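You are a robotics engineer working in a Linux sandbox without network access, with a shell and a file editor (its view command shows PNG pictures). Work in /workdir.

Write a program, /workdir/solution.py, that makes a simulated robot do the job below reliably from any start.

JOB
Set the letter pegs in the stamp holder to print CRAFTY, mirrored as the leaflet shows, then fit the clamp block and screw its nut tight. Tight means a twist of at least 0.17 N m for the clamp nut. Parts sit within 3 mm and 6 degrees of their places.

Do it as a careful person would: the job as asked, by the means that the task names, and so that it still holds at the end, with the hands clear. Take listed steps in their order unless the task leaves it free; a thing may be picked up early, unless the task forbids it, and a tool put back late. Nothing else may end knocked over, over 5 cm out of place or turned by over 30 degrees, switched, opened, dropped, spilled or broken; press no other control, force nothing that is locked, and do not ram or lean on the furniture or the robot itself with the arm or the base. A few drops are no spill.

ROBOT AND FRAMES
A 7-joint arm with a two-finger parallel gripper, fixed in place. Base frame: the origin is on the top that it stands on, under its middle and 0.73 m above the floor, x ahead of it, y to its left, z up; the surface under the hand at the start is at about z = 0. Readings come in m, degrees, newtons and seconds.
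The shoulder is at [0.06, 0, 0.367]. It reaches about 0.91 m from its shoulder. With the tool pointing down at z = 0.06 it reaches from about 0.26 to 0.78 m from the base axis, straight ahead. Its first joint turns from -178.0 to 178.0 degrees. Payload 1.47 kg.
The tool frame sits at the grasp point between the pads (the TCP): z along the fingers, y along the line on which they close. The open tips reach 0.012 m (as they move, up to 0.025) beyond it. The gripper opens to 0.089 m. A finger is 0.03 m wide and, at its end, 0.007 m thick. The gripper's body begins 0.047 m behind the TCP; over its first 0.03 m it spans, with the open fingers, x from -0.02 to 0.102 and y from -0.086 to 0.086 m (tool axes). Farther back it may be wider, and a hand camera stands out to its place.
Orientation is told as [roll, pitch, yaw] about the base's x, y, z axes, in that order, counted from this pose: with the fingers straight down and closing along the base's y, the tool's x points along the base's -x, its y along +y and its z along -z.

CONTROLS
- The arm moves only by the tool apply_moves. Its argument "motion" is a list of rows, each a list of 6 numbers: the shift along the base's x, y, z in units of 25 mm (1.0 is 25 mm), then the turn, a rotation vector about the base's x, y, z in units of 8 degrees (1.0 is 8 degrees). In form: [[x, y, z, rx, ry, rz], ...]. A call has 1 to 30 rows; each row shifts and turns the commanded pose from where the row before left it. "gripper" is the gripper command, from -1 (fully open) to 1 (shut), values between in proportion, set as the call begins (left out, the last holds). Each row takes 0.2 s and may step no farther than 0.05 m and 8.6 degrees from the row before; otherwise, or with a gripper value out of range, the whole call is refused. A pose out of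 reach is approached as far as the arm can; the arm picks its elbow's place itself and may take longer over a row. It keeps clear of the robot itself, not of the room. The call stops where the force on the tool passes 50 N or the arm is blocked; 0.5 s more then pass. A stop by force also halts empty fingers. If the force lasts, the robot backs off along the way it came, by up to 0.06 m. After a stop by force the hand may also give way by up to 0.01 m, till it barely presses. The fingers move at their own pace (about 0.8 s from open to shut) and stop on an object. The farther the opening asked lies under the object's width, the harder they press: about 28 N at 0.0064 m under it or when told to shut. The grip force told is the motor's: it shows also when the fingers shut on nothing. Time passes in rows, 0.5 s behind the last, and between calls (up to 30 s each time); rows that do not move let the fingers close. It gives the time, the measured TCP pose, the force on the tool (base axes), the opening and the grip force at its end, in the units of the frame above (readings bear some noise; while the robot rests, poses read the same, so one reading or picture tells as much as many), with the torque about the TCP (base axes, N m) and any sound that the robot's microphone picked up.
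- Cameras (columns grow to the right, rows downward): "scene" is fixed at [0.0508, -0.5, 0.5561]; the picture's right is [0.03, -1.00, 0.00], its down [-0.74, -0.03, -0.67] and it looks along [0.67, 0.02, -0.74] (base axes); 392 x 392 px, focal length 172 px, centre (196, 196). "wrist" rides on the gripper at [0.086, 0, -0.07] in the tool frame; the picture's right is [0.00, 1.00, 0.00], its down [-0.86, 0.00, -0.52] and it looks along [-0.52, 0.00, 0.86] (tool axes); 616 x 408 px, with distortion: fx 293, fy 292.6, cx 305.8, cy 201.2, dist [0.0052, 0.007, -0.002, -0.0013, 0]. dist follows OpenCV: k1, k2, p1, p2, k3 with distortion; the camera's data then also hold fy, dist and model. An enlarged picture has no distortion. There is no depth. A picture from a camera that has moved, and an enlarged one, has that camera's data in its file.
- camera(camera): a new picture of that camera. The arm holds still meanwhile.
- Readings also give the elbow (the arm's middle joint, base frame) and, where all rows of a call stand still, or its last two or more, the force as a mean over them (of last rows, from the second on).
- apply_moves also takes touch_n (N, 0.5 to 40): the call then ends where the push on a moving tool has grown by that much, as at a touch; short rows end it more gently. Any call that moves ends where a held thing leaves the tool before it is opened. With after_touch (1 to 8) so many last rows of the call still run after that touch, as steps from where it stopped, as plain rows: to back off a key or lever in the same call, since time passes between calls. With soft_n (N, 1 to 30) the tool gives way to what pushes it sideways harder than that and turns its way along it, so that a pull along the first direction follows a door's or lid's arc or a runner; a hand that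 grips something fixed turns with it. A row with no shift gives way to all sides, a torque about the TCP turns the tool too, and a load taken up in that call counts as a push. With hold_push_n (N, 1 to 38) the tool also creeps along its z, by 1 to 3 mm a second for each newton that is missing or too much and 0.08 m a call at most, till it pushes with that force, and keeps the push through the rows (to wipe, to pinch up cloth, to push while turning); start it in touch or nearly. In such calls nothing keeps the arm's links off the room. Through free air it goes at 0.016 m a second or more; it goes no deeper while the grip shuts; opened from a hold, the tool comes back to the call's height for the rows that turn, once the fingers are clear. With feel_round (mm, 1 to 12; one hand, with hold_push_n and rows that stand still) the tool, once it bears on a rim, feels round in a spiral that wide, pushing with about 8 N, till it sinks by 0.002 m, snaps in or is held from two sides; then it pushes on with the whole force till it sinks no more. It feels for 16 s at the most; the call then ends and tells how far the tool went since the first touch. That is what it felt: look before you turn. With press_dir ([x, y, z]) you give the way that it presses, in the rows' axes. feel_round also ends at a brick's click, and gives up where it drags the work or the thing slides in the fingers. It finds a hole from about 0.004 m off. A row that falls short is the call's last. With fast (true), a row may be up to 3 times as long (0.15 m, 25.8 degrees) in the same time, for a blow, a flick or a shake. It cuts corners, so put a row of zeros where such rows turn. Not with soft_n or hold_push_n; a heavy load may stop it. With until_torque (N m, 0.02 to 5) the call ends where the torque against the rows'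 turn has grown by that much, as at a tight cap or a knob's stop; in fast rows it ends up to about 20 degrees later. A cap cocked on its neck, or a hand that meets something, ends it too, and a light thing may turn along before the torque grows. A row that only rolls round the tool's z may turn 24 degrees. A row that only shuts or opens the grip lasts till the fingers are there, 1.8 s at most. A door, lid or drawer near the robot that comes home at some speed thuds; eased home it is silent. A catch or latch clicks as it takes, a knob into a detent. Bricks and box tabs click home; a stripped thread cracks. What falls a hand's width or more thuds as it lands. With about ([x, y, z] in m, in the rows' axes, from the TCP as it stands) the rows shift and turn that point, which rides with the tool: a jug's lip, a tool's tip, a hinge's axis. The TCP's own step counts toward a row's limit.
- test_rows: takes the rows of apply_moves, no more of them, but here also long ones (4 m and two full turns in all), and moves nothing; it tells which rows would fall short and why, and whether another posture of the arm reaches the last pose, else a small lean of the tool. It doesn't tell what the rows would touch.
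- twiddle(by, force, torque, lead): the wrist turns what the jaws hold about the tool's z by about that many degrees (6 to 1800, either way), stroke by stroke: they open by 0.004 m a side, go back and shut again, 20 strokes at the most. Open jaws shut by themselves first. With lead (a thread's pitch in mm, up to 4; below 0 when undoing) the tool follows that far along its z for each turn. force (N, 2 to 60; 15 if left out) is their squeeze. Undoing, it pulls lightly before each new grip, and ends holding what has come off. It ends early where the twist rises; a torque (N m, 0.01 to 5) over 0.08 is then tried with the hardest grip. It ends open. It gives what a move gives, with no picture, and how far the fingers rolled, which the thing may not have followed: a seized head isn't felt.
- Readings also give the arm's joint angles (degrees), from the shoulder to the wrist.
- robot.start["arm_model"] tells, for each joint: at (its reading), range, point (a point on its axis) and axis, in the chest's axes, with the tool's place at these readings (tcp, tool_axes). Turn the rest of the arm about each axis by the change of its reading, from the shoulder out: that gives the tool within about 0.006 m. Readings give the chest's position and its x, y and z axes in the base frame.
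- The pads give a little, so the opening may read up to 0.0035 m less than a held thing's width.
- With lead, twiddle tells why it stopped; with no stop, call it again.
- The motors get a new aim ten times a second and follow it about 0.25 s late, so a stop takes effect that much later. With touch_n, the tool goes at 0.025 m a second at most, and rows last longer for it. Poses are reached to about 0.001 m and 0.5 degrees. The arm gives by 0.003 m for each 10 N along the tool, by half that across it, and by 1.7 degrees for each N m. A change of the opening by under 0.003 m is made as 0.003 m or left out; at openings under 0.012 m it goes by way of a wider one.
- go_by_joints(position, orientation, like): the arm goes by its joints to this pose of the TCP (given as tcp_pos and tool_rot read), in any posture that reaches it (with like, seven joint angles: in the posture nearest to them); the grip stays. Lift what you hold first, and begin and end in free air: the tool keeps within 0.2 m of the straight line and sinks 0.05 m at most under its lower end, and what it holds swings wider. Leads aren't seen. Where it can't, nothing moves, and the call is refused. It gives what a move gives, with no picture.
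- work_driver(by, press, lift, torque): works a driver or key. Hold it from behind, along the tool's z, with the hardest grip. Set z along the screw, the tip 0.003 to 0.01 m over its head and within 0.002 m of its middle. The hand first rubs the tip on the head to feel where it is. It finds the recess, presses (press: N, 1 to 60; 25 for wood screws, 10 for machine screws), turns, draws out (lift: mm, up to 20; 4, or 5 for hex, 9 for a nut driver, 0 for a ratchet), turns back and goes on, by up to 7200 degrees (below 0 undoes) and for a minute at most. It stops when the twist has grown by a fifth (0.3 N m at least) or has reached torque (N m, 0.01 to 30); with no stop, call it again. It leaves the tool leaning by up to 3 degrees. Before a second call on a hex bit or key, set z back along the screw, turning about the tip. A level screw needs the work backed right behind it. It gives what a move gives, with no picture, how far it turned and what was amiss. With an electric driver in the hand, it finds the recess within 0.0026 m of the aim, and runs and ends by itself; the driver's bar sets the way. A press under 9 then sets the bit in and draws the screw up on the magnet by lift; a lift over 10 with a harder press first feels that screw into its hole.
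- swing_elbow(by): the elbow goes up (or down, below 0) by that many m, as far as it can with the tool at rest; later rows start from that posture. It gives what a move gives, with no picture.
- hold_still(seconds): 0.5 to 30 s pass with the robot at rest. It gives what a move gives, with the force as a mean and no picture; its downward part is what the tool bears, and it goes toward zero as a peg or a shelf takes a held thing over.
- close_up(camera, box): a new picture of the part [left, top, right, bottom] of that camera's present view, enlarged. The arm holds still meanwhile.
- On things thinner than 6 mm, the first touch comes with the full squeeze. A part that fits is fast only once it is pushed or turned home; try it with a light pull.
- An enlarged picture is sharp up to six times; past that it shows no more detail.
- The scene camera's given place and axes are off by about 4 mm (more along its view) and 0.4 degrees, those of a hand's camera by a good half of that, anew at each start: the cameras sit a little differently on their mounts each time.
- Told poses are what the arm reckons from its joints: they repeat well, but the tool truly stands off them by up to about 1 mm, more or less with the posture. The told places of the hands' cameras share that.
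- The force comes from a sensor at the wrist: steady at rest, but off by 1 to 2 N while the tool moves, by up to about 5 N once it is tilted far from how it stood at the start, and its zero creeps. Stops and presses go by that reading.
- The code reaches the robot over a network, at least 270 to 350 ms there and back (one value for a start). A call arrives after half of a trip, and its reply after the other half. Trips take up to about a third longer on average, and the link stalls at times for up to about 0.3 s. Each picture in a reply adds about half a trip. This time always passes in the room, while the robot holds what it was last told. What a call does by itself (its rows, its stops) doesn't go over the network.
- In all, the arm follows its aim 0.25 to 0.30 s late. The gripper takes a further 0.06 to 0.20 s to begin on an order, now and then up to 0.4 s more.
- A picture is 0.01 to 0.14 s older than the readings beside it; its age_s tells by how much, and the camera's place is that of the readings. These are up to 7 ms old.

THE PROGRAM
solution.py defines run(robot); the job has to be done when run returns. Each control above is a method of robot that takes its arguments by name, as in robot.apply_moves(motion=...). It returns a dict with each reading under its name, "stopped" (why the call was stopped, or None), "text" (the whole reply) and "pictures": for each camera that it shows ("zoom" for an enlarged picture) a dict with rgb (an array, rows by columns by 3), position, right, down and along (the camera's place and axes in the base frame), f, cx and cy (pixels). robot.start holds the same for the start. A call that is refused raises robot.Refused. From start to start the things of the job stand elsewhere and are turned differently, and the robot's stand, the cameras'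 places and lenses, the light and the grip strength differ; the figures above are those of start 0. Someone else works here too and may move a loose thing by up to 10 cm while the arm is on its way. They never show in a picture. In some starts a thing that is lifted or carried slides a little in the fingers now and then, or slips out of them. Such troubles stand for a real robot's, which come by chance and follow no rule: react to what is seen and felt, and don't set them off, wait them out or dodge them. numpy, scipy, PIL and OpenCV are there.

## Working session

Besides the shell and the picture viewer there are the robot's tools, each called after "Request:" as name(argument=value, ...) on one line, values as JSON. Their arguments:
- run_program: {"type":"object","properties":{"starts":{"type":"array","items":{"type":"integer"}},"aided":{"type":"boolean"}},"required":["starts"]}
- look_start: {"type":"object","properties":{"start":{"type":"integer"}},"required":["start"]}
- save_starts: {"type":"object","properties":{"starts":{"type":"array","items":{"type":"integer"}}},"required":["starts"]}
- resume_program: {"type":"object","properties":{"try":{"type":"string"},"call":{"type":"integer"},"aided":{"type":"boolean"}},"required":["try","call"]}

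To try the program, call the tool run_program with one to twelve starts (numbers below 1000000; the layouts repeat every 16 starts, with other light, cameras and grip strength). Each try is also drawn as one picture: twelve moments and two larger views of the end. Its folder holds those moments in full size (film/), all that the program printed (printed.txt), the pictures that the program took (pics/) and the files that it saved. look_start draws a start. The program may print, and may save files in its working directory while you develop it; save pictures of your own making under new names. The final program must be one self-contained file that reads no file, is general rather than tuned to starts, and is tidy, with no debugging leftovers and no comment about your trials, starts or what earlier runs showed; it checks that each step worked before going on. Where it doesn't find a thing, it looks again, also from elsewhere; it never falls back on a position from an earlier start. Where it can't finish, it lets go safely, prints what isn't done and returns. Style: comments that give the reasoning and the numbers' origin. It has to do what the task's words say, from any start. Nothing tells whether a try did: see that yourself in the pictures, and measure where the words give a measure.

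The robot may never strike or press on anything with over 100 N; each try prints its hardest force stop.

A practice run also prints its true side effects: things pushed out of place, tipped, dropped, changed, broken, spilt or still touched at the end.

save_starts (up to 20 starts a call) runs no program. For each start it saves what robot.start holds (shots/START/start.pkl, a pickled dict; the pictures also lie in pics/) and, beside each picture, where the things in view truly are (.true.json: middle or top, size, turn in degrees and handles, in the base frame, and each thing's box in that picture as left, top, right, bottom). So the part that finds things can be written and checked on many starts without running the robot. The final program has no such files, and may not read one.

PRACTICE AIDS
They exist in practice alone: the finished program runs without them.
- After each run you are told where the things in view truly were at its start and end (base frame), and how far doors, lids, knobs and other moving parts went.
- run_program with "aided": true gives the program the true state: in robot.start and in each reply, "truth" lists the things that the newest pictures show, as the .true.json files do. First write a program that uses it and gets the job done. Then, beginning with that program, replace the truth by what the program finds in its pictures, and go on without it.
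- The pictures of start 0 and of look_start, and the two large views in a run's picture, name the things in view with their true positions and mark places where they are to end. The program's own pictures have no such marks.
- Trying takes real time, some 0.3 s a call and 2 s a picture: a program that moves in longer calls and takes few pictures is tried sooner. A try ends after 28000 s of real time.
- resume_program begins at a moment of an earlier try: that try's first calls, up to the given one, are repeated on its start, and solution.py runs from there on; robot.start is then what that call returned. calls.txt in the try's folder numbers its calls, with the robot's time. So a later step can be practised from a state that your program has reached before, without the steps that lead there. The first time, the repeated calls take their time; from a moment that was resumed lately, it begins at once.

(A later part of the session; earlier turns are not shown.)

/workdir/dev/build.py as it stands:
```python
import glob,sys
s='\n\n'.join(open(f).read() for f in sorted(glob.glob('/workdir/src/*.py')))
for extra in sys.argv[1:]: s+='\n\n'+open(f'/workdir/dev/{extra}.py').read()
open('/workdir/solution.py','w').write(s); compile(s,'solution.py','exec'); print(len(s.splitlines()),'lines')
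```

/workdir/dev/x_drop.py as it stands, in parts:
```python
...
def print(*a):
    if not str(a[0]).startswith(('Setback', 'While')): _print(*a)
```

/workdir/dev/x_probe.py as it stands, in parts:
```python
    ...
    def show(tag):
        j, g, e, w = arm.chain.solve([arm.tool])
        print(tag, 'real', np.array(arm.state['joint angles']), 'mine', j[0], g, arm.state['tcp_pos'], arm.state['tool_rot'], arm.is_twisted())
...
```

```bash
cd /workdir; awk '/fit_nut/{p=1} p' runs/056_start0/log.txt | cut -c1-120 | head -20; sed -n 245,262p runs/055_start31/log.txt | cut -c1-140
```

```text
 340.5 #182 fit_nut clamp nut
 340.5 #182  slip_over_stud clamp nut
 340.5 #182   line_up clamp nut
 345.3 #184    look_at_hold
 345.3 #185     ~ held 0.97 [ 95.  99.   0.  50. 100.] was [-0.1  0.  22.3] true [ 0.4 -0.3 23.9]
 345.3 #185     = hold [-0.1  0.  22.3] swivel 0.0 err [-0.5  0.3  0.1] dyaw 43.0 tilt 0/0
 353.0 #188   . apply_moves {'touch_n': 4} z0.0837 w0.0244 F [0.0, 0.4, 0.3] q7 -12 stopped in row 16: touch; the comman
 358.6 #191  tighten
 361.6 #193   . apply_moves {'touch_n': 5} z0.0776 w0.0396 F [0.25, 0.41, -0.57] q7 -12  
 363.1 #194   . apply_moves {'gripper': 1.0} z0.0777 w0.0244 F [0.26, 0.42, -0.46] q7 -12  
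 403.7 #195   . twiddle {'by': 720, 'lead': 1.0, 'torque': 0.25} z0.0757 w0.0361 F [0.18, 0.29, -0.14] q7 149  {'fingers
 406.7 #197   . apply_moves {'touch_n': 5} z0.0777 w0.0391 F [0.29, 0.5, 0.14] q7 149  
 408.2 #198   . apply_moves {'gripper': 1.0} z0.0775 w0.0244 F [0.34, 0.96, -0.08] q7 149  
 456.9 #199   . twiddle {'by': 720, 'lead': 1.0, 'torque': 0.25} z0.0754 w0.0373 F [0.12, 0.36, -0.11] q7 150  {'fingers
 459.4 #201   . apply_moves {'touch_n': 5} z0.0781 w0.0373 F [-0.03, 0.42, -0.27] q7 149  
 461.1 #202   . apply_moves {'gripper': 1.0} z0.0780 w0.0239 F [0.27, 0.32, -0.35] q7 149  
 509.9 #203   . twiddle {'by': 720, 'lead': 1.0, 'torque': 0.25} z0.0760 w0.0375 F [0.29, 0.46, -0.12] q7 150  {'fingers
 512.5 #205   . apply_moves {'touch_n': 5} z0.0775 w0.0375 F [0.19, 0.36, 0.01] q7 150  
 513.9 #206   . apply_moves {'gripper': 1.0} z0.0775 w0.0244 F [0.66, 0.72, -0.01] q7 150  
 533.7 #207   . twiddle {'by': 720, 'lead': 1.0, 'torque': 0.25} z0.0771 w0.0375 F [0.13, 0.34, 0.02] q7 -5 the twist at
 476.1 #254  !! the fingers have missed clamp nut
 476.1 #254 recover
 481.5 #257 search clamp nut
 483.8 #261  note
 483.8 #261   = clamp nut 0.88 at [ 442.3 -110.3    4.5] err [-0.   1.2 -3. ] dyaw 172.5 tilt 0/0
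 483.8 #261 review
 489.0 #264  is_seated peg Y
 489.0 #264   ~ seated 0.94 [96. 86.  0. 50. 67.]
 489.0 #264   = True [ 0.1 -0.6  0. ] err [-0.1  0.2  0. ] dyaw -0.2 tilt 0/0
 489.0 #264  is_seated peg T
 489.0 #264   ~ seated 0.94 [ 94. 100.  32.  50.  74.]
 489.0 #264   = True [-0.2 -0.6  0. ] err [-0.2  0.5  0. ] dyaw -0.2 tilt 0/0
 489.0 #264  is_seated peg F
 489.0 #264   ~ seated 0.95 [100.  84.   0.  50.  84.]
 489.0 #264   = True [-0.9 -0.5  0. ] err [-0.1  1.2  0. ] dyaw -0.2 tilt 1/0
 489.0 #264  is_seated peg A
 489.0 #264   ~ seated 0.98 [99. 96.  0. 50. 90.]
 489.0 #264   = True [-0.5 -0.5  0. ] err [-0.2  0.8  0. ] dyaw -0.2 tilt 0/0
```

```bash
cd /workdir; python dev/build.py; awk 'length>120{print FILENAME": "FNR}' solution.py; python -m pyflakes solution.py 2>&1 | head; python - <<'E'
import ast,re
s=open('solution.py').read(); t=ast.parse(s)
names=set()
for n in ast.walk(t):
    if isinstance(n,(ast.FunctionDef,ast.ClassDef)): names.add(n.name)
for n in t.body:
    if isinstance(n,ast.Assign):
        for x in ast.walk(n.targets[0]):
            if isinstance(x,ast.Name): names.add(x.id)
print([n for n in names if len(re.findall(r'\b'+n+r'\b',s))<2])
E
grep -n -i "trial\|runs/\|start [0-9]\|debug\|truth\|open(" solution.py | head; sed -n 1,40p solution.py; md5sum solution.py; cp solution.py backup/solution_clean_$(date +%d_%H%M).py
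```

```text
2121 lines
python3.13: No module named pyflakes
[]
"""Sets the letter pegs to print CRAFTY, fits the clamp block and tightens its nut.

The fixed camera finds the mat. The hand camera then finds the holder and the
parts, by fitting models of their edges, colours and letters to its pictures;
views of the holder from four sides also correct that camera's mount.

The parts go in from the holder's closed end on: Y, T, F, A, R, C, the block,
the nut. Each is looked at just before it is taken, in the fingers over its
seat, and once more when it is seated. A part that lies on its side, or can't be
reached in a way that suits the holder, is first set down better on a free spot.
Whatever goes wrong, the hand is emptied and freed, and the next step is chosen
from what the pictures then show.

The sizes of the parts, the holder and the mat were measured in pictures; those
of the hand and its camera are the data sheet's, rounded out from pictures.
"""

import contextlib
import itertools

import cv2
import numpy as np
from scipy.spatial.transform import Rotation

# ---------------------------------------------------------------- geometry
# Poses are 4 x 4 matrices, lengths are in m and angles in degrees.

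EX, EY, UP = np.eye(3)
FINGERS_DOWN = np.diag([-1.0, 1.0, -1.0])   # the tool's axes at tool_rot = 0


def pose(position=(0, 0, 0), axes=None):
    result = np.eye(4)
    result[:3, 3] = position
    if axes is not None:
        result[:3, :3] = axes
    return result


def turn(axis, degrees):
6a1a4fd1c564f33f237ae5f9b5e6112d  solution.py
```

Request:
run_program(starts=[132,133,134,135,136,137,138,139,140,141,142,143])

```text
start 132: the program ran to its end; ended at 749 s after 309 calls; force stops 0; side effects: none; picture: runs/057_start132/film.png
truly, at the start (base frame, m): red letter peg middle [0.446, -0.447, 0.018], turned -4.0 degrees; white letter peg middle [0.405, -0.14, 0.024], turned -59.0 degrees; orange letter peg middle [0.108, -0.29, 0.018], turned -81.0 degrees; blue letter peg middle [0.39, -0.073, 0.024], turned 59.0 degrees; yellow letter peg middle [0.124, -0.58, 0.008], turned 74.0 degrees; green letter peg middle [0.298, -0.466, 0.024], turned -172.0 degrees; clamp block middle [0.249, -0.093, 0.016], turned 6.0 degrees; clamp nut middle [0.266, -0.582, 0.012], turned -172.0 degrees; pink letter peg middle [0.21, -0.445, 0.024], turned -90.0 degrees; stamp holder middle [0.28, -0.305, 0.033], turned -90.0 degrees; stamp project board middle [0.28, -0.305, 0.007], turned -90.0 degrees
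truly, at the end (base frame, m): red letter peg middle [0.279, -0.236, 0.046], turned -90.0 degrees; white letter peg middle [0.279, -0.252, 0.046], turned -90.0 degrees; orange letter peg middle [0.28, -0.268, 0.046], turned -90.0 degrees; blue letter peg middle [0.28, -0.284, 0.046], turned -90.0 degrees; yellow letter peg middle [0.28, -0.3, 0.046], turned -90.0 degrees; green letter peg middle [0.28, -0.316, 0.046], turned -90.0 degrees; clamp block middle [0.28, -0.351, 0.038], turned -90.0 degrees; purple letter peg middle [0.35, -0.075, 0.024], turned 0.0 degrees; stamp holder middle [0.28, -0.304, 0.033], turned -90.0 degrees; stamp project board middle [0.28, -0.305, 0.007], turned -90.0 degrees; stamp leaflet middle [0.572, -0.333, 0.133], turned -91.0 degrees
Setback: clamp block is not in the fingers.
The stamp is set and its nut is tight.

start 133: the program ran to its end; ended at 1078 s after 479 calls; force stops 0; side effects: none; picture: runs/057_start133/film.png
truly, at the start (base frame, m): red letter peg middle [0.382, -0.652, 0.024], turned -150.0 degrees; white letter peg middle [0.352, -0.507, 0.024], turned -151.0 degrees; orange letter peg middle [0.219, -0.325, 0.024], turned -121.0 degrees; blue letter peg middle [0.375, -0.303, 0.024], turned -56.0 degrees; yellow letter peg middle [0.389, -0.531, 0.024], turned -59.0 degrees; green letter peg middle [0.366, -0.264, 0.024], turned -56.0 degrees; clamp block middle [0.299, -0.133, 0.016], turned 83.0 degrees; clamp nut middle [0.188, -0.45, 0.012], turned 178.0 degrees; pink letter peg middle [0.21, -0.545, 0.024], turned -90.0 degrees; stamp holder middle [0.28, -0.405, 0.033], turned -90.0 degrees; stamp project board middle [0.28, -0.405, 0.007], turned -90.0 degrees
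truly, at the end (base frame, m): red letter peg middle [0.279, -0.336, 0.046], turned -90.0 degrees; white letter peg middle [0.28, -0.352, 0.046], turned -90.0 degrees; orange letter peg middle [0.28, -0.368, 0.046], turned -90.0 degrees; blue letter peg middle [0.28, -0.384, 0.046], turned -90.0 degrees; yellow letter peg middle [0.28, -0.4, 0.046], turned -90.0 degrees; green letter peg middle [0.28, -0.415, 0.046], turned -90.0 degrees; clamp block middle [0.28, -0.451, 0.038], turned -90.0 degrees; clamp nut middle [0.28, -0.464, 0.054], turned 34.0 degrees; purple letter peg middle [0.35, -0.175, 0.024], turned 0.0 degrees; stamp holder middle [0.28, -0.404, 0.033], turned -90.0 degrees; stamp project board middle [0.28, -0.405, 0.007], turned -90.0 degrees; stamp leaflet middle [0.567, -0.363, 0.133], turned -93.0 degrees; pink letter peg middle [0.21, -0.545, 0.024], turned -90.0 degrees
Setback: the way was cut short (stopped in row 5: the held thing left the tool; the commanded pose is now the measured one).
While freeing the hand: peg Y is not in the fingers.
Setback: the way was cut short (stopped in row 5: the held thing left the tool; the commanded pose is now the measured one).
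While freeing the hand: peg C is not in the fingers.
Setback: the fingers have missed clamp block.
The stamp is set and its nut is tight.

start 134: the program ran to its end; ended at 570 s after 228 calls; force stops 0; side effects: none; picture: runs/057_start134/film.png
truly, at the start (base frame, m): red letter peg middle [0.48, -0.653, 0.018], turned 167.0 degrees; white letter peg middle [0.355, -0.134, 0.024], turned -129.0 degrees; orange letter peg middle [0.428, -0.401, 0.024], turned 34.0 degrees; blue letter peg middle [0.393, -0.241, 0.024], turned 51.0 degrees; yellow letter peg middle [0.261, -0.32, 0.024], turned 39.0 degrees; green letter peg middle [0.411, -0.46, 0.024], turned -151.0 degrees; clamp block middle [0.342, -0.194, 0.016], turned -122.0 degrees; clamp nut middle [0.206, -0.345, 0.012], turned 10.0 degrees; purple letter peg middle [0.4, -0.125, 0.024], turned 0.0 degrees; stamp leaflet middle [0.593, -0.353, 0.133], turned -90.0 degrees; stamp holder middle [0.33, -0.355, 0.033], turned -90.0 degrees; stamp project board middle [0.33, -0.355, 0.007], turned -90.0 degrees
truly, at the end (base frame, m): red letter peg middle [0.329, -0.287, 0.046], turned -90.0 degrees; white letter peg middle [0.329, -0.303, 0.046], turned -90.0 degrees; orange letter peg middle [0.329, -0.319, 0.046], turned -90.0 degrees; blue letter peg middle [0.329, -0.335, 0.046], turned -90.0 degrees; yellow letter peg middle [0.329, -0.351, 0.046], turned -90.0 degrees; green letter peg middle [0.329, -0.367, 0.046], turned -90.0 degrees; clamp block middle [0.329, -0.402, 0.038], turned -90.0 degrees; clamp nut middle [0.329, -0.415, 0.054], turned 123.0 degrees; stamp holder middle [0.329, -0.355, 0.033], turned -90.0 degrees; stamp project board middle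 [0.33, -0.355, 0.007], turned -90.0 degrees; pink letter peg middle [0.26, -0.495, 0.024], turned -90.0 degrees; purple letter peg middle [0.4, -0.125, 0.024], turned 0.0 degrees; stamp leaflet middle [0.593, -0.353, 0.133], turned -90.0 degrees
The stamp is set and its nut is tight.

start 135: the program ran to its end; ended at 1071 s after 467 calls; force stops 0; side effects: none; picture: runs/057_start135/film.png
truly, at the start (base frame, m): red letter peg middle [0.373, 0.293, 0.024], turned 69.0 degrees; white letter peg middle [0.292, 0.211, 0.024], turned -111.0 degrees; orange letter peg middle [0.562, 0.445, 0.018], turned 20.0 degrees; yellow letter peg middle [0.443, 0.205, 0.024], turned -110.0 degrees; green letter peg middle [0.359, 0.394, 0.024], turned 109.0 degrees; clamp block middle [0.384, 0.183, 0.014], turned 113.0 degrees; clamp nut middle [0.203, 0.464, 0.01], turned -170.0 degrees; stamp leaflet middle [0.213, 0.602, 0.133], turned 2.0 degrees; stamp holder middle [0.205, 0.33, 0.033], turned 0.0 degrees; stamp project board middle [0.205, 0.33, 0.007], turned 0.0 degrees; pink letter peg middle [0.345, 0.26, 0.024], turned 0.0 degrees; sample on an easel middle [0.577, 0.61, 0.119], turned -12.0 degrees
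truly, at the end (base frame, m): red letter peg middle [0.137, 0.329, 0.046], turned 0.0 degrees; white letter peg middle [0.152, 0.329, 0.046], turned 0.0 degrees; orange letter peg middle [0.168, 0.329, 0.046], turned 0.0 degrees; blue letter peg middle [0.184, 0.329, 0.046], turned 0.0 degrees; yellow letter peg middle [0.2, 0.329, 0.046], turned 0.0 degrees; green letter peg middle [0.216, 0.329, 0.046], turned 0.0 degrees; clamp block middle [0.252, 0.329, 0.038], turned 0.0 degrees; clamp nut middle [0.265, 0.33, 0.054], turned -100.0 degrees; purple letter peg middle [-0.025, 0.4, 0.024], turned 90.0 degrees; stamp holder middle [0.205, 0.329, 0.033], turned 0.0 degrees; stamp project board middle [0.205, 0.33, 0.007], turned 0.0 degrees; stamp leaflet middle [0.213, 0.602, 0.133], turned 2.0 degrees; pink letter peg middle [0.343, 0.26, 0.024], turned 4.0 degrees
Setback: peg F is not in the fingers.
Setback: the way was cut short (stopped in row 6: the held thing left the tool; the commanded pose is now the measured one).
While freeing the hand: peg F is not in the fingers.
Setback: the way was cut short (stopped in row 11: the held thing left the tool; the commanded pose is now the measured one).
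While freeing the hand: peg R is not in the fingers.
Setback: peg R is not in the fingers.
Setback: clamp block is not in the fingers.
The stamp is set and its nut is tight.

start 136: the program ran to its end; ended at 879 s after 406 calls; force stops 0; side effects: none; picture: runs/057_start136/film.png
truly, at the start (base frame, m): red letter peg middle [0.106, -0.57, 0.018], turned 41.0 degrees; white letter peg middle [0.289, -0.08, 0.024], turned -32.0 degrees; orange letter peg middle [0.18, -0.357, 0.024], turned -4.0 degrees; blue letter peg middle [0.408, -0.343, 0.024], turned -117.0 degrees; yellow letter peg middle [0.348, -0.412, 0.024], turned 34.0 degrees; green letter peg middle [0.13, -0.315, 0.008], turned -46.0 degrees; clamp block middle [0.305, -0.18, 0.016], turned 105.0 degrees; clamp nut middle [0.279, -0.664, 0.006], turned 23.0 degrees; stamp holder middle [0.28, -0.305, 0.033], turned -90.0 degrees; stamp project board middle [0.28, -0.305, 0.007], turned -90.0 degrees; pink letter peg middle [0.21, -0.445, 0.024], turned -90.0 degrees; stamp leaflet middle [0.55, -0.232, 0.133], turned -92.0 degrees; purple letter peg middle [0.35, -0.075, 0.024], turned 0.0 degrees
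truly, at the end (base frame, m): red letter peg middle [0.28, -0.236, 0.046], turned -90.0 degrees; white letter peg middle [0.28, -0.252, 0.046], turned -90.0 degrees; orange letter peg middle [0.28, -0.268, 0.046], turned -90.0 degrees; blue letter peg middle [0.28, -0.284, 0.046], turned -90.0 degrees; yellow letter peg middle [0.28, -0.299, 0.046], turned -90.0 degrees; green letter peg middle [0.28, -0.315, 0.046], turned -90.0 degrees; clamp block middle [0.28, -0.351, 0.038], turned -90.0 degrees; clamp nut middle [0.28, -0.364, 0.054], turned -105.0 degrees; purple letter peg middle [0.35, -0.075, 0.024], turned 0.0 degrees; stamp leaflet middle [0.55, -0.232, 0.133], turned -92.0 degrees; stamp holder middle [0.28, -0.304, 0.033], turned -90.0 degrees; stamp project board middle [0.28, -0.305, 0.007], turned -90.0 degrees
Setback: the way was cut short (stopped in row 14: the held thing left the tool; the commanded pose is now the measured one).
While freeing the hand: peg F is not in the fingers.
Setback: the way was cut short (stopped in row 13: the held thing left the tool; the commanded pose is now the measured one).
While freeing the hand: peg C is not in the fingers.
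The stamp is set and its nut is tight.

start 137: the program ran to its end; ended at 589 s after 229 calls; force stops 0; side effects: none; picture: runs/057_start137/film.png
truly, at the start (base frame, m): red letter peg middle [0.458, -0.545, 0.024], turned 78.0 degrees; white letter peg middle [0.422, -0.33, 0.024], turned 35.0 degrees; orange letter peg middle [0.21, -0.572, 0.024], turned 61.0 degrees; blue letter peg middle [0.427, -0.391, 0.024], turned -4.0 degrees; yellow letter peg middle [0.444, -0.272, 0.024], turned 99.0 degrees; green letter peg middle [0.283, -0.15, 0.024], turned 160.0 degrees; clamp block middle [0.438, -0.196, 0.016], turned -25.0 degrees; clamp nut middle [0.337, -0.481, 0.012], turned 53.0 degrees; pink letter peg middle [0.26, -0.445, 0.024], turned -90.0 degrees; stamp holder middle [0.33, -0.305, 0.033], turned -90.0 degrees; stamp project board middle [0.33, -0.305, 0.007], turned -90.0 degrees
truly, at the end (base frame, m): red letter peg middle [0.33, -0.236, 0.046], turned -90.0 degrees; white letter peg middle [0.33, -0.252, 0.046], turned -90.0 degrees; orange letter peg middle [0.33, -0.268, 0.046], turned -90.0 degrees; blue letter peg middle [0.33, -0.284, 0.046], turned -90.0 degrees; yellow letter peg middle [0.33, -0.3, 0.046], turned -90.0 degrees; green letter peg middle [0.33, -0.315, 0.046], turned -90.0 degrees; clamp block middle [0.329, -0.352, 0.038], turned -90.0 degrees; clamp nut middle [0.33, -0.364, 0.054], turned 176.0 degrees; stamp holder middle [0.33, -0.304, 0.033], turned -90.0 degrees; stamp project board middle [0.33, -0.305, 0.007], turned -90.0 degrees; stamp leaflet middle [0.586, -0.305, 0.133], turned -91.0 degrees; pink letter peg middle [0.26, -0.445, 0.024], turned -90.0 degrees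; purple letter peg middle [0.4, -0.075, 0.024], turned 0.0 degrees; sample on an easel middle [0.61, -0.677, 0.119], turned -102.0 degrees
The stamp is set and its nut is tight.

start 138: the program ran to its end; ended at 554 s after 219 calls; force stops 0; side effects: none; picture: runs/057_start138/film.png
truly, at the start (base frame, m): red letter peg middle [0.382, -0.244, 0.024], turned 116.0 degrees; white letter peg middle [0.441, -0.325, 0.024], turned 63.0 degrees; orange letter peg middle [0.372, -0.503, 0.024], turned 93.0 degrees; blue letter peg middle [0.263, -0.168, 0.024], turned -172.0 degrees; yellow letter peg middle [0.293, -0.674, 0.018], turned 47.0 degrees; green letter peg middle [0.276, -0.3, 0.024], turned 70.0 degrees; clamp block middle [0.306, -0.143, 0.016], turned -84.0 degrees; clamp nut middle [0.295, -0.589, 0.012], turned 178.0 degrees; pink letter peg middle [0.26, -0.445, 0.024], turned -90.0 degrees; stamp holder middle [0.33, -0.305, 0.033], turned -90.0 degrees; stamp project board middle [0.33, -0.305, 0.007], turned -90.0 degrees
truly, at the end (base frame, m): red letter peg middle [0.329, -0.237, 0.046], turned -90.0 degrees; white letter peg middle [0.329, -0.253, 0.046], turned -90.0 degrees; orange letter peg middle [0.329, -0.268, 0.046], turned -90.0 degrees; blue letter peg middle [0.329, -0.284, 0.046], turned -90.0 degrees; yellow letter peg middle [0.329, -0.3, 0.046], turned -90.0 degrees; green letter peg middle [0.329, -0.316, 0.046], turned -90.0 degrees; clamp block middle [0.329, -0.351, 0.038], turned -90.0 degrees; clamp nut middle [0.33, -0.365, 0.054], turned -61.0 degrees; stamp holder middle [0.33, -0.305, 0.033], turned -90.0 degrees; stamp project board middle [0.33, -0.305, 0.007], turned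 -90.0 degrees; pink letter peg middle [0.26, -0.445, 0.024], turned -90.0 degrees; purple letter peg middle [0.4, -0.075, 0.024], turned 0.0 degrees; stamp leaflet middle [0.618, -0.232, 0.133], turned -89.0 degrees
The stamp is set and its nut is tight.

start 139: the program ran to its end; ended at 664 s after 270 calls; force stops 0; side effects: none; picture: runs/057_start139/film.png
truly, at the start (base frame, m): red letter peg middle [0.358, -0.605, 0.024], turned 124.0 degrees; white letter peg middle [0.266, -0.275, 0.024], turned -78.0 degrees; orange letter peg middle [0.44, -0.453, 0.024], turned 33.0 degrees; blue letter peg middle [0.359, -0.015, 0.008], turned 143.0 degrees; yellow letter peg middle [0.421, -0.573, 0.024], turned -37.0 degrees; green letter peg middle [0.354, -0.167, 0.024], turned 16.0 degrees; clamp block middle [0.233, -0.538, 0.016], turned 36.0 degrees; clamp nut middle [0.298, -0.663, 0.007], turned -158.0 degrees; stamp holder middle [0.33, -0.355, 0.033], turned -90.0 degrees; pink letter peg middle [0.26, -0.495, 0.024], turned -90.0 degrees; stamp project board middle [0.33, -0.355, 0.007], turned -90.0 degrees
truly, at the end (base frame, m): red letter peg middle [0.329, -0.286, 0.046], turned -90.0 degrees; white letter peg middle [0.329, -0.302, 0.046], turned -90.0 degrees; orange letter peg middle [0.329, -0.318, 0.046], turned -90.0 degrees; blue letter peg middle [0.33, -0.334, 0.046], turned -90.0 degrees; yellow letter peg middle [0.33, -0.35, 0.046], turned -90.0 degrees; green letter peg middle [0.33, -0.365, 0.046], turned -90.0 degrees; clamp block middle [0.33, -0.401, 0.038], turned -90.0 degrees; clamp nut middle [0.33, -0.414, 0.054], turned -45.0 degrees; stamp holder middle [0.33, -0.354, 0.033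], turned -90.0 degrees; stamp project board middle [0.33, -0.355, 0.007], turned -90.0 degrees; stamp leaflet middle [0.582, -0.309, 0.133], turned -88.0 degrees; pink letter peg middle [0.26, -0.495, 0.024], turned -90.0 degrees; purple letter peg middle [0.4, -0.125, 0.024], turned 0.0 degrees; sample on an easel middle [0.61, -0.727, 0.119], turned -102.0 degrees
The stamp is set and its nut is tight.

start 140: the program ran to its end; ended at 804 s after 327 calls; force stops 0; side effects: none; picture: runs/057_start140/film.png
truly, at the start (base frame, m): red letter peg middle [0.187, -0.661, 0.024], turned 55.0 degrees; white letter peg middle [0.145, -0.487, 0.024], turned 27.0 degrees; orange letter peg middle [0.321, -0.225, 0.024], turned -70.0 degrees; blue letter peg middle [0.141, -0.373, 0.024], turned -124.0 degrees; yellow letter peg middle [0.298, -0.739, 0.008], turned 75.0 degrees; green letter peg middle [0.387, -0.292, 0.008], turned 6.0 degrees; clamp block middle [0.279, -0.365, 0.016], turned 105.0 degrees; clamp nut middle [0.32, -0.495, 0.012], turned 13.0 degrees; pink letter peg middle [0.16, -0.545, 0.024], turned -90.0 degrees
truly, at the end (base frame, m): red letter peg middle [0.229, -0.337, 0.046], turned -90.0 degrees; white letter peg middle [0.229, -0.352, 0.046], turned -90.0 degrees; orange letter peg middle [0.229, -0.368, 0.046], turned -90.0 degrees; blue letter peg middle [0.229, -0.384, 0.046], turned -90.0 degrees; yellow letter peg middle [0.229, -0.4, 0.046], turned -90.0 degrees; green letter peg middle [0.229, -0.416, 0.046], turned -90.0 degrees; clamp block middle [0.229, -0.451, 0.038], turned -90.0 degrees; clamp nut middle [0.23, -0.465, 0.054], turned -153.0 degrees; stamp holder middle [0.23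, -0.405, 0.033], turned -90.0 degrees; stamp project board middle [0.23, -0.405, 0.007], turned -90.0 degrees; pink letter peg middle [0.16, -0.545, 0.024], turned -90.0 degrees; purple letter peg middle [0.3, -0.175, 0.024], turned 0.0 degrees; stamp leaflet middle [0.509, -0.406, 0.133], turned -94.0 degrees
The stamp is set and its nut is tight.

start 141: the program ran to its end; ended at 763 s after 275 calls; force stops 0; side effects: none; picture: runs/057_start141/film.png
truly, at the start (base frame, m): red letter peg middle [0.179, -0.487, 0.018], turned 160.0 degrees; white letter peg middle [0.368, -0.435, 0.024], turned 128.0 degrees; orange letter peg middle [0.071, -0.3, 0.01], turned 93.0 degrees; blue letter peg middle [0.338, -0.243, 0.024], turned -144.0 degrees; yellow letter peg middle [0.506, -0.388, 0.024], turned -102.0 degrees; green letter peg middle [0.462, -0.229, 0.024], turned 133.0 degrees; clamp block middle [0.521, -0.162, 0.01], turned 27.0 degrees; clamp nut middle [0.23, -0.4, 0.012], turned -106.0 degrees; stamp holder middle [0.395, -0.33, 0.033], turned -180.0 degrees; pink letter peg middle [0.255, -0.26, 0.024], turned -180.0 degrees; stamp project board middle [0.395, -0.33, 0.007], turned -180.0 degrees; purple letter peg middle [0.625, -0.4, 0.024], turned -90.0 degrees
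truly, at the end (base frame, m): red letter peg middle [0.462, -0.33, 0.046], turned 180.0 degrees; white letter peg middle [0.446, -0.33, 0.046], turned 180.0 degrees; orange letter peg middle [0.431, -0.33, 0.046], turned 180.0 degrees; blue letter peg middle [0.415, -0.33, 0.046], turned 180.0 degrees; yellow letter peg middle [0.399, -0.33, 0.046], turned 180.0 degrees; green letter peg middle [0.383, -0.33, 0.046], turned 180.0 degrees; clamp block middle [0.348, -0.329, 0.038], turned 179.0 degrees; clamp nut middle [0.335, -0.33, 0.054], turned 19.0 degrees; stamp holder middle [0.395, -0.33, 0.033], turned 180.0 degrees; stamp project board middle [0.395, -0.33, 0.007], turned 180.0 degrees; pink letter peg middle [0.255, -0.26, 0.024], turned 180.0 degrees; stamp leaflet middle [0.418, -0.605, 0.133], turned -179.0 degrees; purple letter peg middle [0.625, -0.4, 0.024], turned -90.0 degrees; sample on an easel middle [0.023, -0.61, 0.119], turned 168.0 degrees
The stamp is set and its nut is tight.

start 142: the program ran to its end; ended at 654 s after 270 calls; force stops 0; side effects: none; picture: runs/057_start142/film.png
truly, at the start (base frame, m): red letter peg middle [0.672, 0.373, 0.018], turned -36.0 degrees; white letter peg middle [0.122, 0.428, 0.024], turned -115.0 degrees; orange letter peg middle [0.405, 0.391, 0.024], turned 159.0 degrees; blue letter peg middle [-0.025, 0.274, 0.008], turned -160.0 degrees; yellow letter peg middle [0.333, 0.43, 0.024], turned 112.0 degrees; green letter peg middle [0.301, 0.231, 0.024], turned -35.0 degrees; clamp block middle [0.543, 0.267, 0.016], turned 96.0 degrees; clamp nut middle [0.341, 0.486, 0.006], turned 82.0 degrees; pink letter peg middle [0.445, 0.26, 0.024], turned 0.0 degrees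; stamp holder middle [0.305, 0.33, 0.033], turned 0.0 degrees; stamp project board middle [0.305, 0.33, 0.007], turned 0.0 degrees; stamp leaflet middle [0.252, 0.613, 0.133], turned 0.0 degrees; sample on an easel middle [0.677, 0.61, 0.119], turned -12.0 degrees
truly, at the end (base frame, m): red letter peg middle [0.236, 0.33, 0.046], turned 0.0 degrees; white letter peg middle [0.252, 0.33, 0.046], turned 0.0 degrees; orange letter peg middle [0.268, 0.33, 0.046], turned 0.0 degrees; blue letter peg middle [0.284, 0.33, 0.046], turned 0.0 degrees; yellow letter peg middle [0.3, 0.33, 0.046], turned 0.0 degrees; green letter peg middle [0.316, 0.33, 0.046], turned -1.0 degrees; clamp block middle [0.351, 0.33, 0.038], turned 0.0 degrees; clamp nut middle [0.364, 0.33, 0.054], turned -167.0 degrees; stamp holder middle [0.304, 0.33, 0.033], turned 0.0 degrees; stamp project board middle [0.305, 0.33, 0.007], turned 0.0 degrees; pink letter peg middle [0.445, 0.26, 0.024], turned 0.0 degrees; purple letter peg middle [0.075, 0.4, 0.024], turned 90.0 degrees; stamp leaflet middle [0.252, 0.613, 0.133], turned 0.0 degrees
The stamp is set and its nut is tight.

start 143: the program ran to its end; ended at 645 s after 252 calls; force stops 0; side effects: none; picture: runs/057_start143/film.png
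truly, at the start (base frame, m): red letter peg middle [0.437, -0.545, 0.018], turned -95.0 degrees; white letter peg middle [0.322, -0.195, 0.024], turned 41.0 degrees; orange letter peg middle [0.215, -0.193, 0.024], turned 11.0 degrees; blue letter peg middle [0.232, -0.05, 0.024], turned 101.0 degrees; yellow letter peg middle [0.125, -0.281, 0.018], turned 131.0 degrees; green letter peg middle [0.386, -0.349, 0.024], turned -144.0 degrees; clamp block middle [0.176, -0.446, 0.016], turned -91.0 degrees; clamp nut middle [0.235, -0.674, 0.006], turned -171.0 degrees; pink letter peg middle [0.21, -0.445, 0.024], turned -90.0 degrees; stamp holder middle [0.28, -0.305, 0.033], turned -90.0 degrees; stamp project board middle [0.28, -0.305, 0.007], turned -90.0 degrees
truly, at the end (base frame, m): red letter peg middle [0.279, -0.236, 0.046], turned -90.0 degrees; white letter peg middle [0.279, -0.252, 0.046], turned -90.0 degrees; orange letter peg middle [0.279, -0.268, 0.046], turned -90.0 degrees; blue letter peg middle [0.279, -0.284, 0.046], turned -90.0 degrees; yellow letter peg middle [0.28, -0.3, 0.046], turned -90.0 degrees; green letter peg middle [0.28, -0.315, 0.046], turned -90.0 degrees; clamp block middle [0.28, -0.351, 0.038], turned -90.0 degrees; clamp nut middle [0.28, -0.364, 0.054], turned -60.0 degrees; stamp holder middle [0.28, -0.304, 0.033], turned -90.0 degrees; stamp project board middle [0.28, -0.305, 0.007], turned -90.0 degrees; pink letter peg middle [0.21, -0.445, 0.024], turned -90.0 degrees; purple letter peg middle [0.35, -0.075, 0.024], turned 0.0 degrees; stamp leaflet middle [0.562, -0.296, 0.133], turned -89.0 degrees
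The stamp is set and its nut is tight.
```

```bash
cd /workdir; ls runs/057_start132/pics | grep png | tail -14; tail -22 runs/057_start132/calls.txt; python - <<'E'
import glob
from PIL import Image
f=sorted(glob.glob('runs/057_start132/pics/*zoom.png'))
import re
print(f[-12:])
ims=[Image.open(x).resize((410,272)) for x in f[-12:]]
W=Image.new('RGB',(410*3,272*4))
for i,m in enumerate(ims): W.paste(m,(410*(i%3),272*(i//3)))
W.save('pics/show.png')
E
```

```text
252_zoom.png
255_zoom.png
260_zoom.png
263_zoom.png
268_zoom.png
278_zoom.png
287_zoom.png
292_zoom.png
301_zoom.png
345_zoom.png
348_zoom.png
349_zoom.png
353_zoom.png
354_zoom.png
288 699.2 s apply_moves
289 700.6 s apply_moves
290 712.7 s twiddle
291 713.7 s apply_moves
292 715.2 s apply_moves
293 716.7 s apply_moves
294 728.4 s twiddle
295 730.0 s apply_moves
296 731.5 s apply_moves
297 733.4 s swing_elbow
298 733.9 s test_rows
299 737.5 s apply_moves
300 737.9 s close_up
301 738.9 s test_rows
302 741.2 s apply_moves
303 741.5 s close_up
304 742.1 s close_up
305 743.0 s test_rows
306 746.5 s apply_moves
307 748.0 s swing_elbow
308 748.4 s close_up
309 748.9 s close_up
['runs/057_start132/pics/260_zoom.png', 'runs/057_start132/pics/263_zoom.png', 'runs/057_start132/pics/268_zoom.png', 'runs/057_start132/pics/278_zoom.png', 'runs/057_start132/pics/287_zoom.png', 'runs/057_start132/pics/292_zoom.png', 'runs/057_start132/pics/301_zoom.png', 'runs/057_start132/pics/345_zoom.png', 'runs/057_start132/pics/348_zoom.png', 'runs/057_start132/pics/349_zoom.png', 'runs/057_start132/pics/353_zoom.png', 'runs/057_start132/pics/354_zoom.png']
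```

View /workdir/pics/show.png

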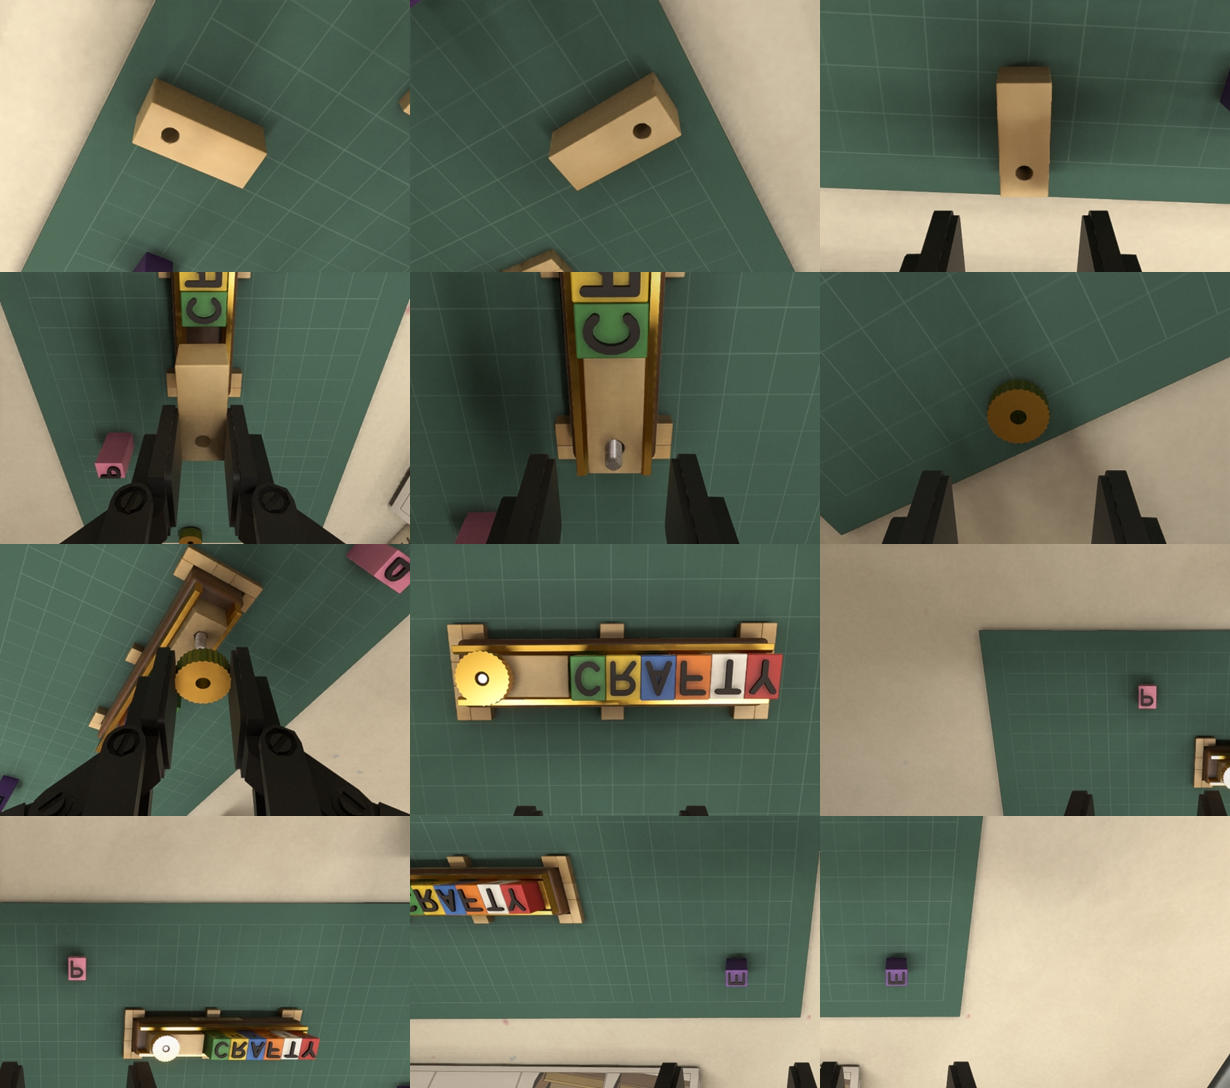

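```bash
cd /workdir; md5sum solution.py
```

```text
6a1a4fd1c564f33f237ae5f9b5e6112d  solution.py
```

Request:
run_program(starts=[144,145,146,147])

```text
start 144: the program ran to its end; ended at 653 s after 211 calls; force stops 0; side effects: none; picture: runs/058_start144/film.png
truly, at the start (base frame, m): red letter peg middle [0.423, -0.393, 0.024], turned 19.0 degrees; white letter peg middle [0.474, -0.45, 0.018], turned 168.0 degrees; orange letter peg middle [0.262, -0.421, 0.024], turned 118.0 degrees; blue letter peg middle [0.286, -0.466, 0.024], turned -115.0 degrees; yellow letter peg middle [0.167, -0.508, 0.018], turned 116.0 degrees; green letter peg middle [0.27, -0.211, 0.024], turned -82.0 degrees; clamp block middle [0.266, -0.299, 0.016], turned -130.0 degrees; clamp nut middle [0.155, -0.642, 0.006], turned -39.0 degrees; stamp holder middle [0.33, -0.455, 0.033], turned -90.0 degrees; stamp project board middle [0.33, -0.455, 0.007], turned -90.0 degrees; pink letter peg middle [0.26, -0.595, 0.024], turned -90.0 degrees; purple letter peg middle [0.4, -0.225, 0.024], turned 0.0 degrees
truly, at the end (base frame, m): red letter peg middle [0.331, -0.387, 0.046], turned -90.0 degrees; white letter peg middle [0.33, -0.403, 0.046], turned -91.0 degrees; orange letter peg middle [0.331, -0.419, 0.046], turned -91.0 degrees; blue letter peg middle [0.33, -0.435, 0.046], turned -91.0 degrees; yellow letter peg middle [0.33, -0.45, 0.046], turned -90.0 degrees; green letter peg middle [0.33, -0.466, 0.046], turned -90.0 degrees; clamp block middle [0.329, -0.502, 0.038], turned -90.0 degrees; clamp nut middle [0.33, -0.515, 0.054], turned -168.0 degrees; stamp holder middle [0.33, -0.455, 0.033], turned -90.0 degrees; stamp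 project board middle [0.33, -0.455, 0.007], turned -90.0 degrees; pink letter peg middle [0.26, -0.595, 0.024], turned -90.0 degrees; purple letter peg middle [0.4, -0.225, 0.024], turned 0.0 degrees; stamp leaflet middle [0.624, -0.459, 0.133], turned -90.0 degrees
The stamp is set and its nut is tight.

start 145: the program ran to its end; ended at 776 s after 326 calls; force stops 0; side effects: none; picture: runs/058_start145/film.png
truly, at the start (base frame, m): red letter peg middle [0.293, -0.673, 0.01], turned -180.0 degrees; white letter peg middle [0.157, -0.491, 0.024], turned 155.0 degrees; orange letter peg middle [0.352, -0.602, 0.024], turned -128.0 degrees; blue letter peg middle [0.282, -0.069, 0.024], turned -34.0 degrees; yellow letter peg middle [0.204, -0.237, 0.024], turned -16.0 degrees; green letter peg middle [0.388, -0.179, 0.024], turned 149.0 degrees; clamp block middle [0.195, -0.55, 0.016], turned 34.0 degrees; clamp nut middle [0.337, -0.672, 0.006], turned 24.0 degrees; purple letter peg middle [0.35, -0.125, 0.024], turned 0.0 degrees; stamp holder middle [0.28, -0.355, 0.033], turned -90.0 degrees; stamp project board middle [0.28, -0.355, 0.007], turned -90.0 degrees; stamp leaflet middle [0.544, -0.327, 0.133], turned -87.0 degrees; pink letter peg middle [0.21, -0.495, 0.024], turned -90.0 degrees
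truly, at the end (base frame, m): red letter peg middle [0.28, -0.286, 0.046], turned -90.0 degrees; white letter peg middle [0.281, -0.302, 0.046], turned -90.0 degrees; orange letter peg middle [0.281, -0.318, 0.046], turned -90.0 degrees; blue letter peg middle [0.281, -0.334, 0.046], turned -90.0 degrees; yellow letter peg middle [0.281, -0.35, 0.046], turned -90.0 degrees; green letter peg middle [0.28, -0.365, 0.046], turned -90.0 degrees; clamp block middle [0.28, -0.401, 0.038], turned -90.0 degrees; clamp nut middle [0.28, -0.414, 0.054], turned -122.0 degrees; stamp holder middle [0.28, -0.354, 0.033], turned -90.0 degrees; stamp project board middle [0.28, -0.355, 0.007], turned -90.0 degrees; pink letter peg middle [0.21, -0.495, 0.024], turned -90.0 degrees; purple letter peg middle [0.35, -0.125, 0.024], turned 0.0 degrees; stamp leaflet middle [0.544, -0.327, 0.133], turned -87.0 degrees
The stamp is set and its nut is tight.

start 146: the program ran to its end; ended at 809 s after 302 calls; force stops 0; side effects: none; picture: runs/058_start146/film.png
truly, at the start (base frame, m): red letter peg middle [0.122, -0.558, 0.024], turned 54.0 degrees; white letter peg middle [0.198, -0.162, 0.024], turned 171.0 degrees; orange letter peg middle [0.328, -0.481, 0.024], turned -20.0 degrees; blue letter peg middle [0.188, -0.325, 0.024], turned -22.0 degrees; yellow letter peg middle [0.35, -0.614, 0.024], turned -36.0 degrees; green letter peg middle [0.285, -0.5, 0.024], turned 143.0 degrees; clamp block middle [0.385, -0.301, 0.01], turned -85.0 degrees; clamp nut middle [0.15, -0.385, 0.012], turned 139.0 degrees; pink letter peg middle [0.16, -0.545, 0.024], turned -90.0 degrees; stamp holder middle [0.23, -0.405, 0.033], turned -90.0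 degrees; stamp project board middle [0.23, -0.405, 0.007], turned -90.0 degrees
truly, at the end (base frame, m): red letter peg middle [0.231, -0.336, 0.046], turned -90.0 degrees; white letter peg middle [0.231, -0.352, 0.046], turned -90.0 degrees; orange letter peg middle [0.23, -0.368, 0.046], turned -90.0 degrees; blue letter peg middle [0.23, -0.384, 0.046], turned -90.0 degrees; yellow letter peg middle [0.23, -0.4, 0.046], turned -90.0 degrees; green letter peg middle [0.23, -0.415, 0.046], turned -90.0 degrees; clamp block middle [0.23, -0.451, 0.038], turned -90.0 degrees; clamp nut middle [0.23, -0.464, 0.054], turned -118.0 degrees; stamp holder middle [0.23, -0.404, 0.033], turned -90.0 degrees; stamp project board middle [0.23, -0.405, 0.007], turned -90.0 degrees; pink letter peg middle [0.16, -0.545, 0.024], turned -90.0 degrees; stamp leaflet middle [0.496, -0.332, 0.133], turned -91.0 degrees; purple letter peg middle [0.3, -0.175, 0.024], turned 0.0 degrees; sample on an easel middle [0.51, -0.777, 0.119], turned -102.0 degrees
The stamp is set and its nut is tight.

start 147: the program ran to its end; ended at 752 s after 314 calls; force stops 0; side effects: none; picture: runs/058_start147/film.png
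truly, at the start (base frame, m): red letter peg middle [0.747, -0.062, 0.018], turned -26.0 degrees; white letter peg middle [0.431, 0.042, 0.024], turned 1.0 degrees; orange letter peg middle [0.669, -0.154, 0.024], turned 134.0 degrees; blue letter peg middle [0.625, 0.073, 0.01], turned -70.0 degrees; green letter peg middle [0.432, -0.103, 0.024], turned -115.0 degrees; clamp block middle [0.71, -0.14, 0.016], turned -36.0 degrees; clamp nut middle [0.571, 0.032, 0.012], turned 62.0 degrees; purple letter peg middle [0.407, 0.159, 0.024], turned 45.0 degrees; stamp holder middle [0.52, -0.053, 0.033], turned -45.0 degrees; stamp project board middle [0.52, -0.053, 0.007], turned -45.0 degrees; stamp leaflet middle [0.718, 0.145, 0.133], turned -45.0 degrees
truly, at the end (base frame, m): red letter peg middle [0.471, -0.005, 0.046], turned -45.0 degrees; white letter peg middle [0.482, -0.017, 0.046], turned -45.0 degrees; orange letter peg middle [0.494, -0.028, 0.046], turned -45.0 degrees; blue letter peg middle [0.505, -0.039, 0.046], turned -45.0 degrees; yellow letter peg middle [0.516, -0.05, 0.046], turned -46.0 degrees; green letter peg middle [0.528, -0.061, 0.046], turned -46.0 degrees; clamp block middle [0.552, -0.086, 0.038], turned -45.0 degrees; clamp nut middle [0.561, -0.096, 0.054], turned -91.0 degrees; stamp holder middle [0.519, -0.053, 0.033], turned -45.0 degrees; stamp project board middle [0.52, -0.053, 0.007], turned -45.0 degrees; pink letter peg middle [0.569, -0.201, 0.024], turned -45.0 degrees; purple letter peg middle [0.407, 0.159, 0.024], turned 45.0 degrees; stamp leaflet middle [0.718, 0.145, 0.133], turned -45.0 degrees
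The stamp is set and its nut is tight.
```

```bash
cd /workdir; ls runs | head -6; wc -l runs/00[1-3]*/solution.py; head -c 500 runs/001*/solution.py; md5sum solution.py; cmp solution.py runs/058_start147/solution.py && cmp solution.py runs/057_start132/solution.py && echo same
```

```text
002_start1
004_start0
005_start0
006_start0
007_start0
008_start3
6a1a4fd1c564f33f237ae5f9b5e6112d  solution.py
samewc: 'runs/00[1-3]*/solution.py': No such file or directory
head: cannot open 'runs/001*/solution.py' for reading: No such file or directory
```

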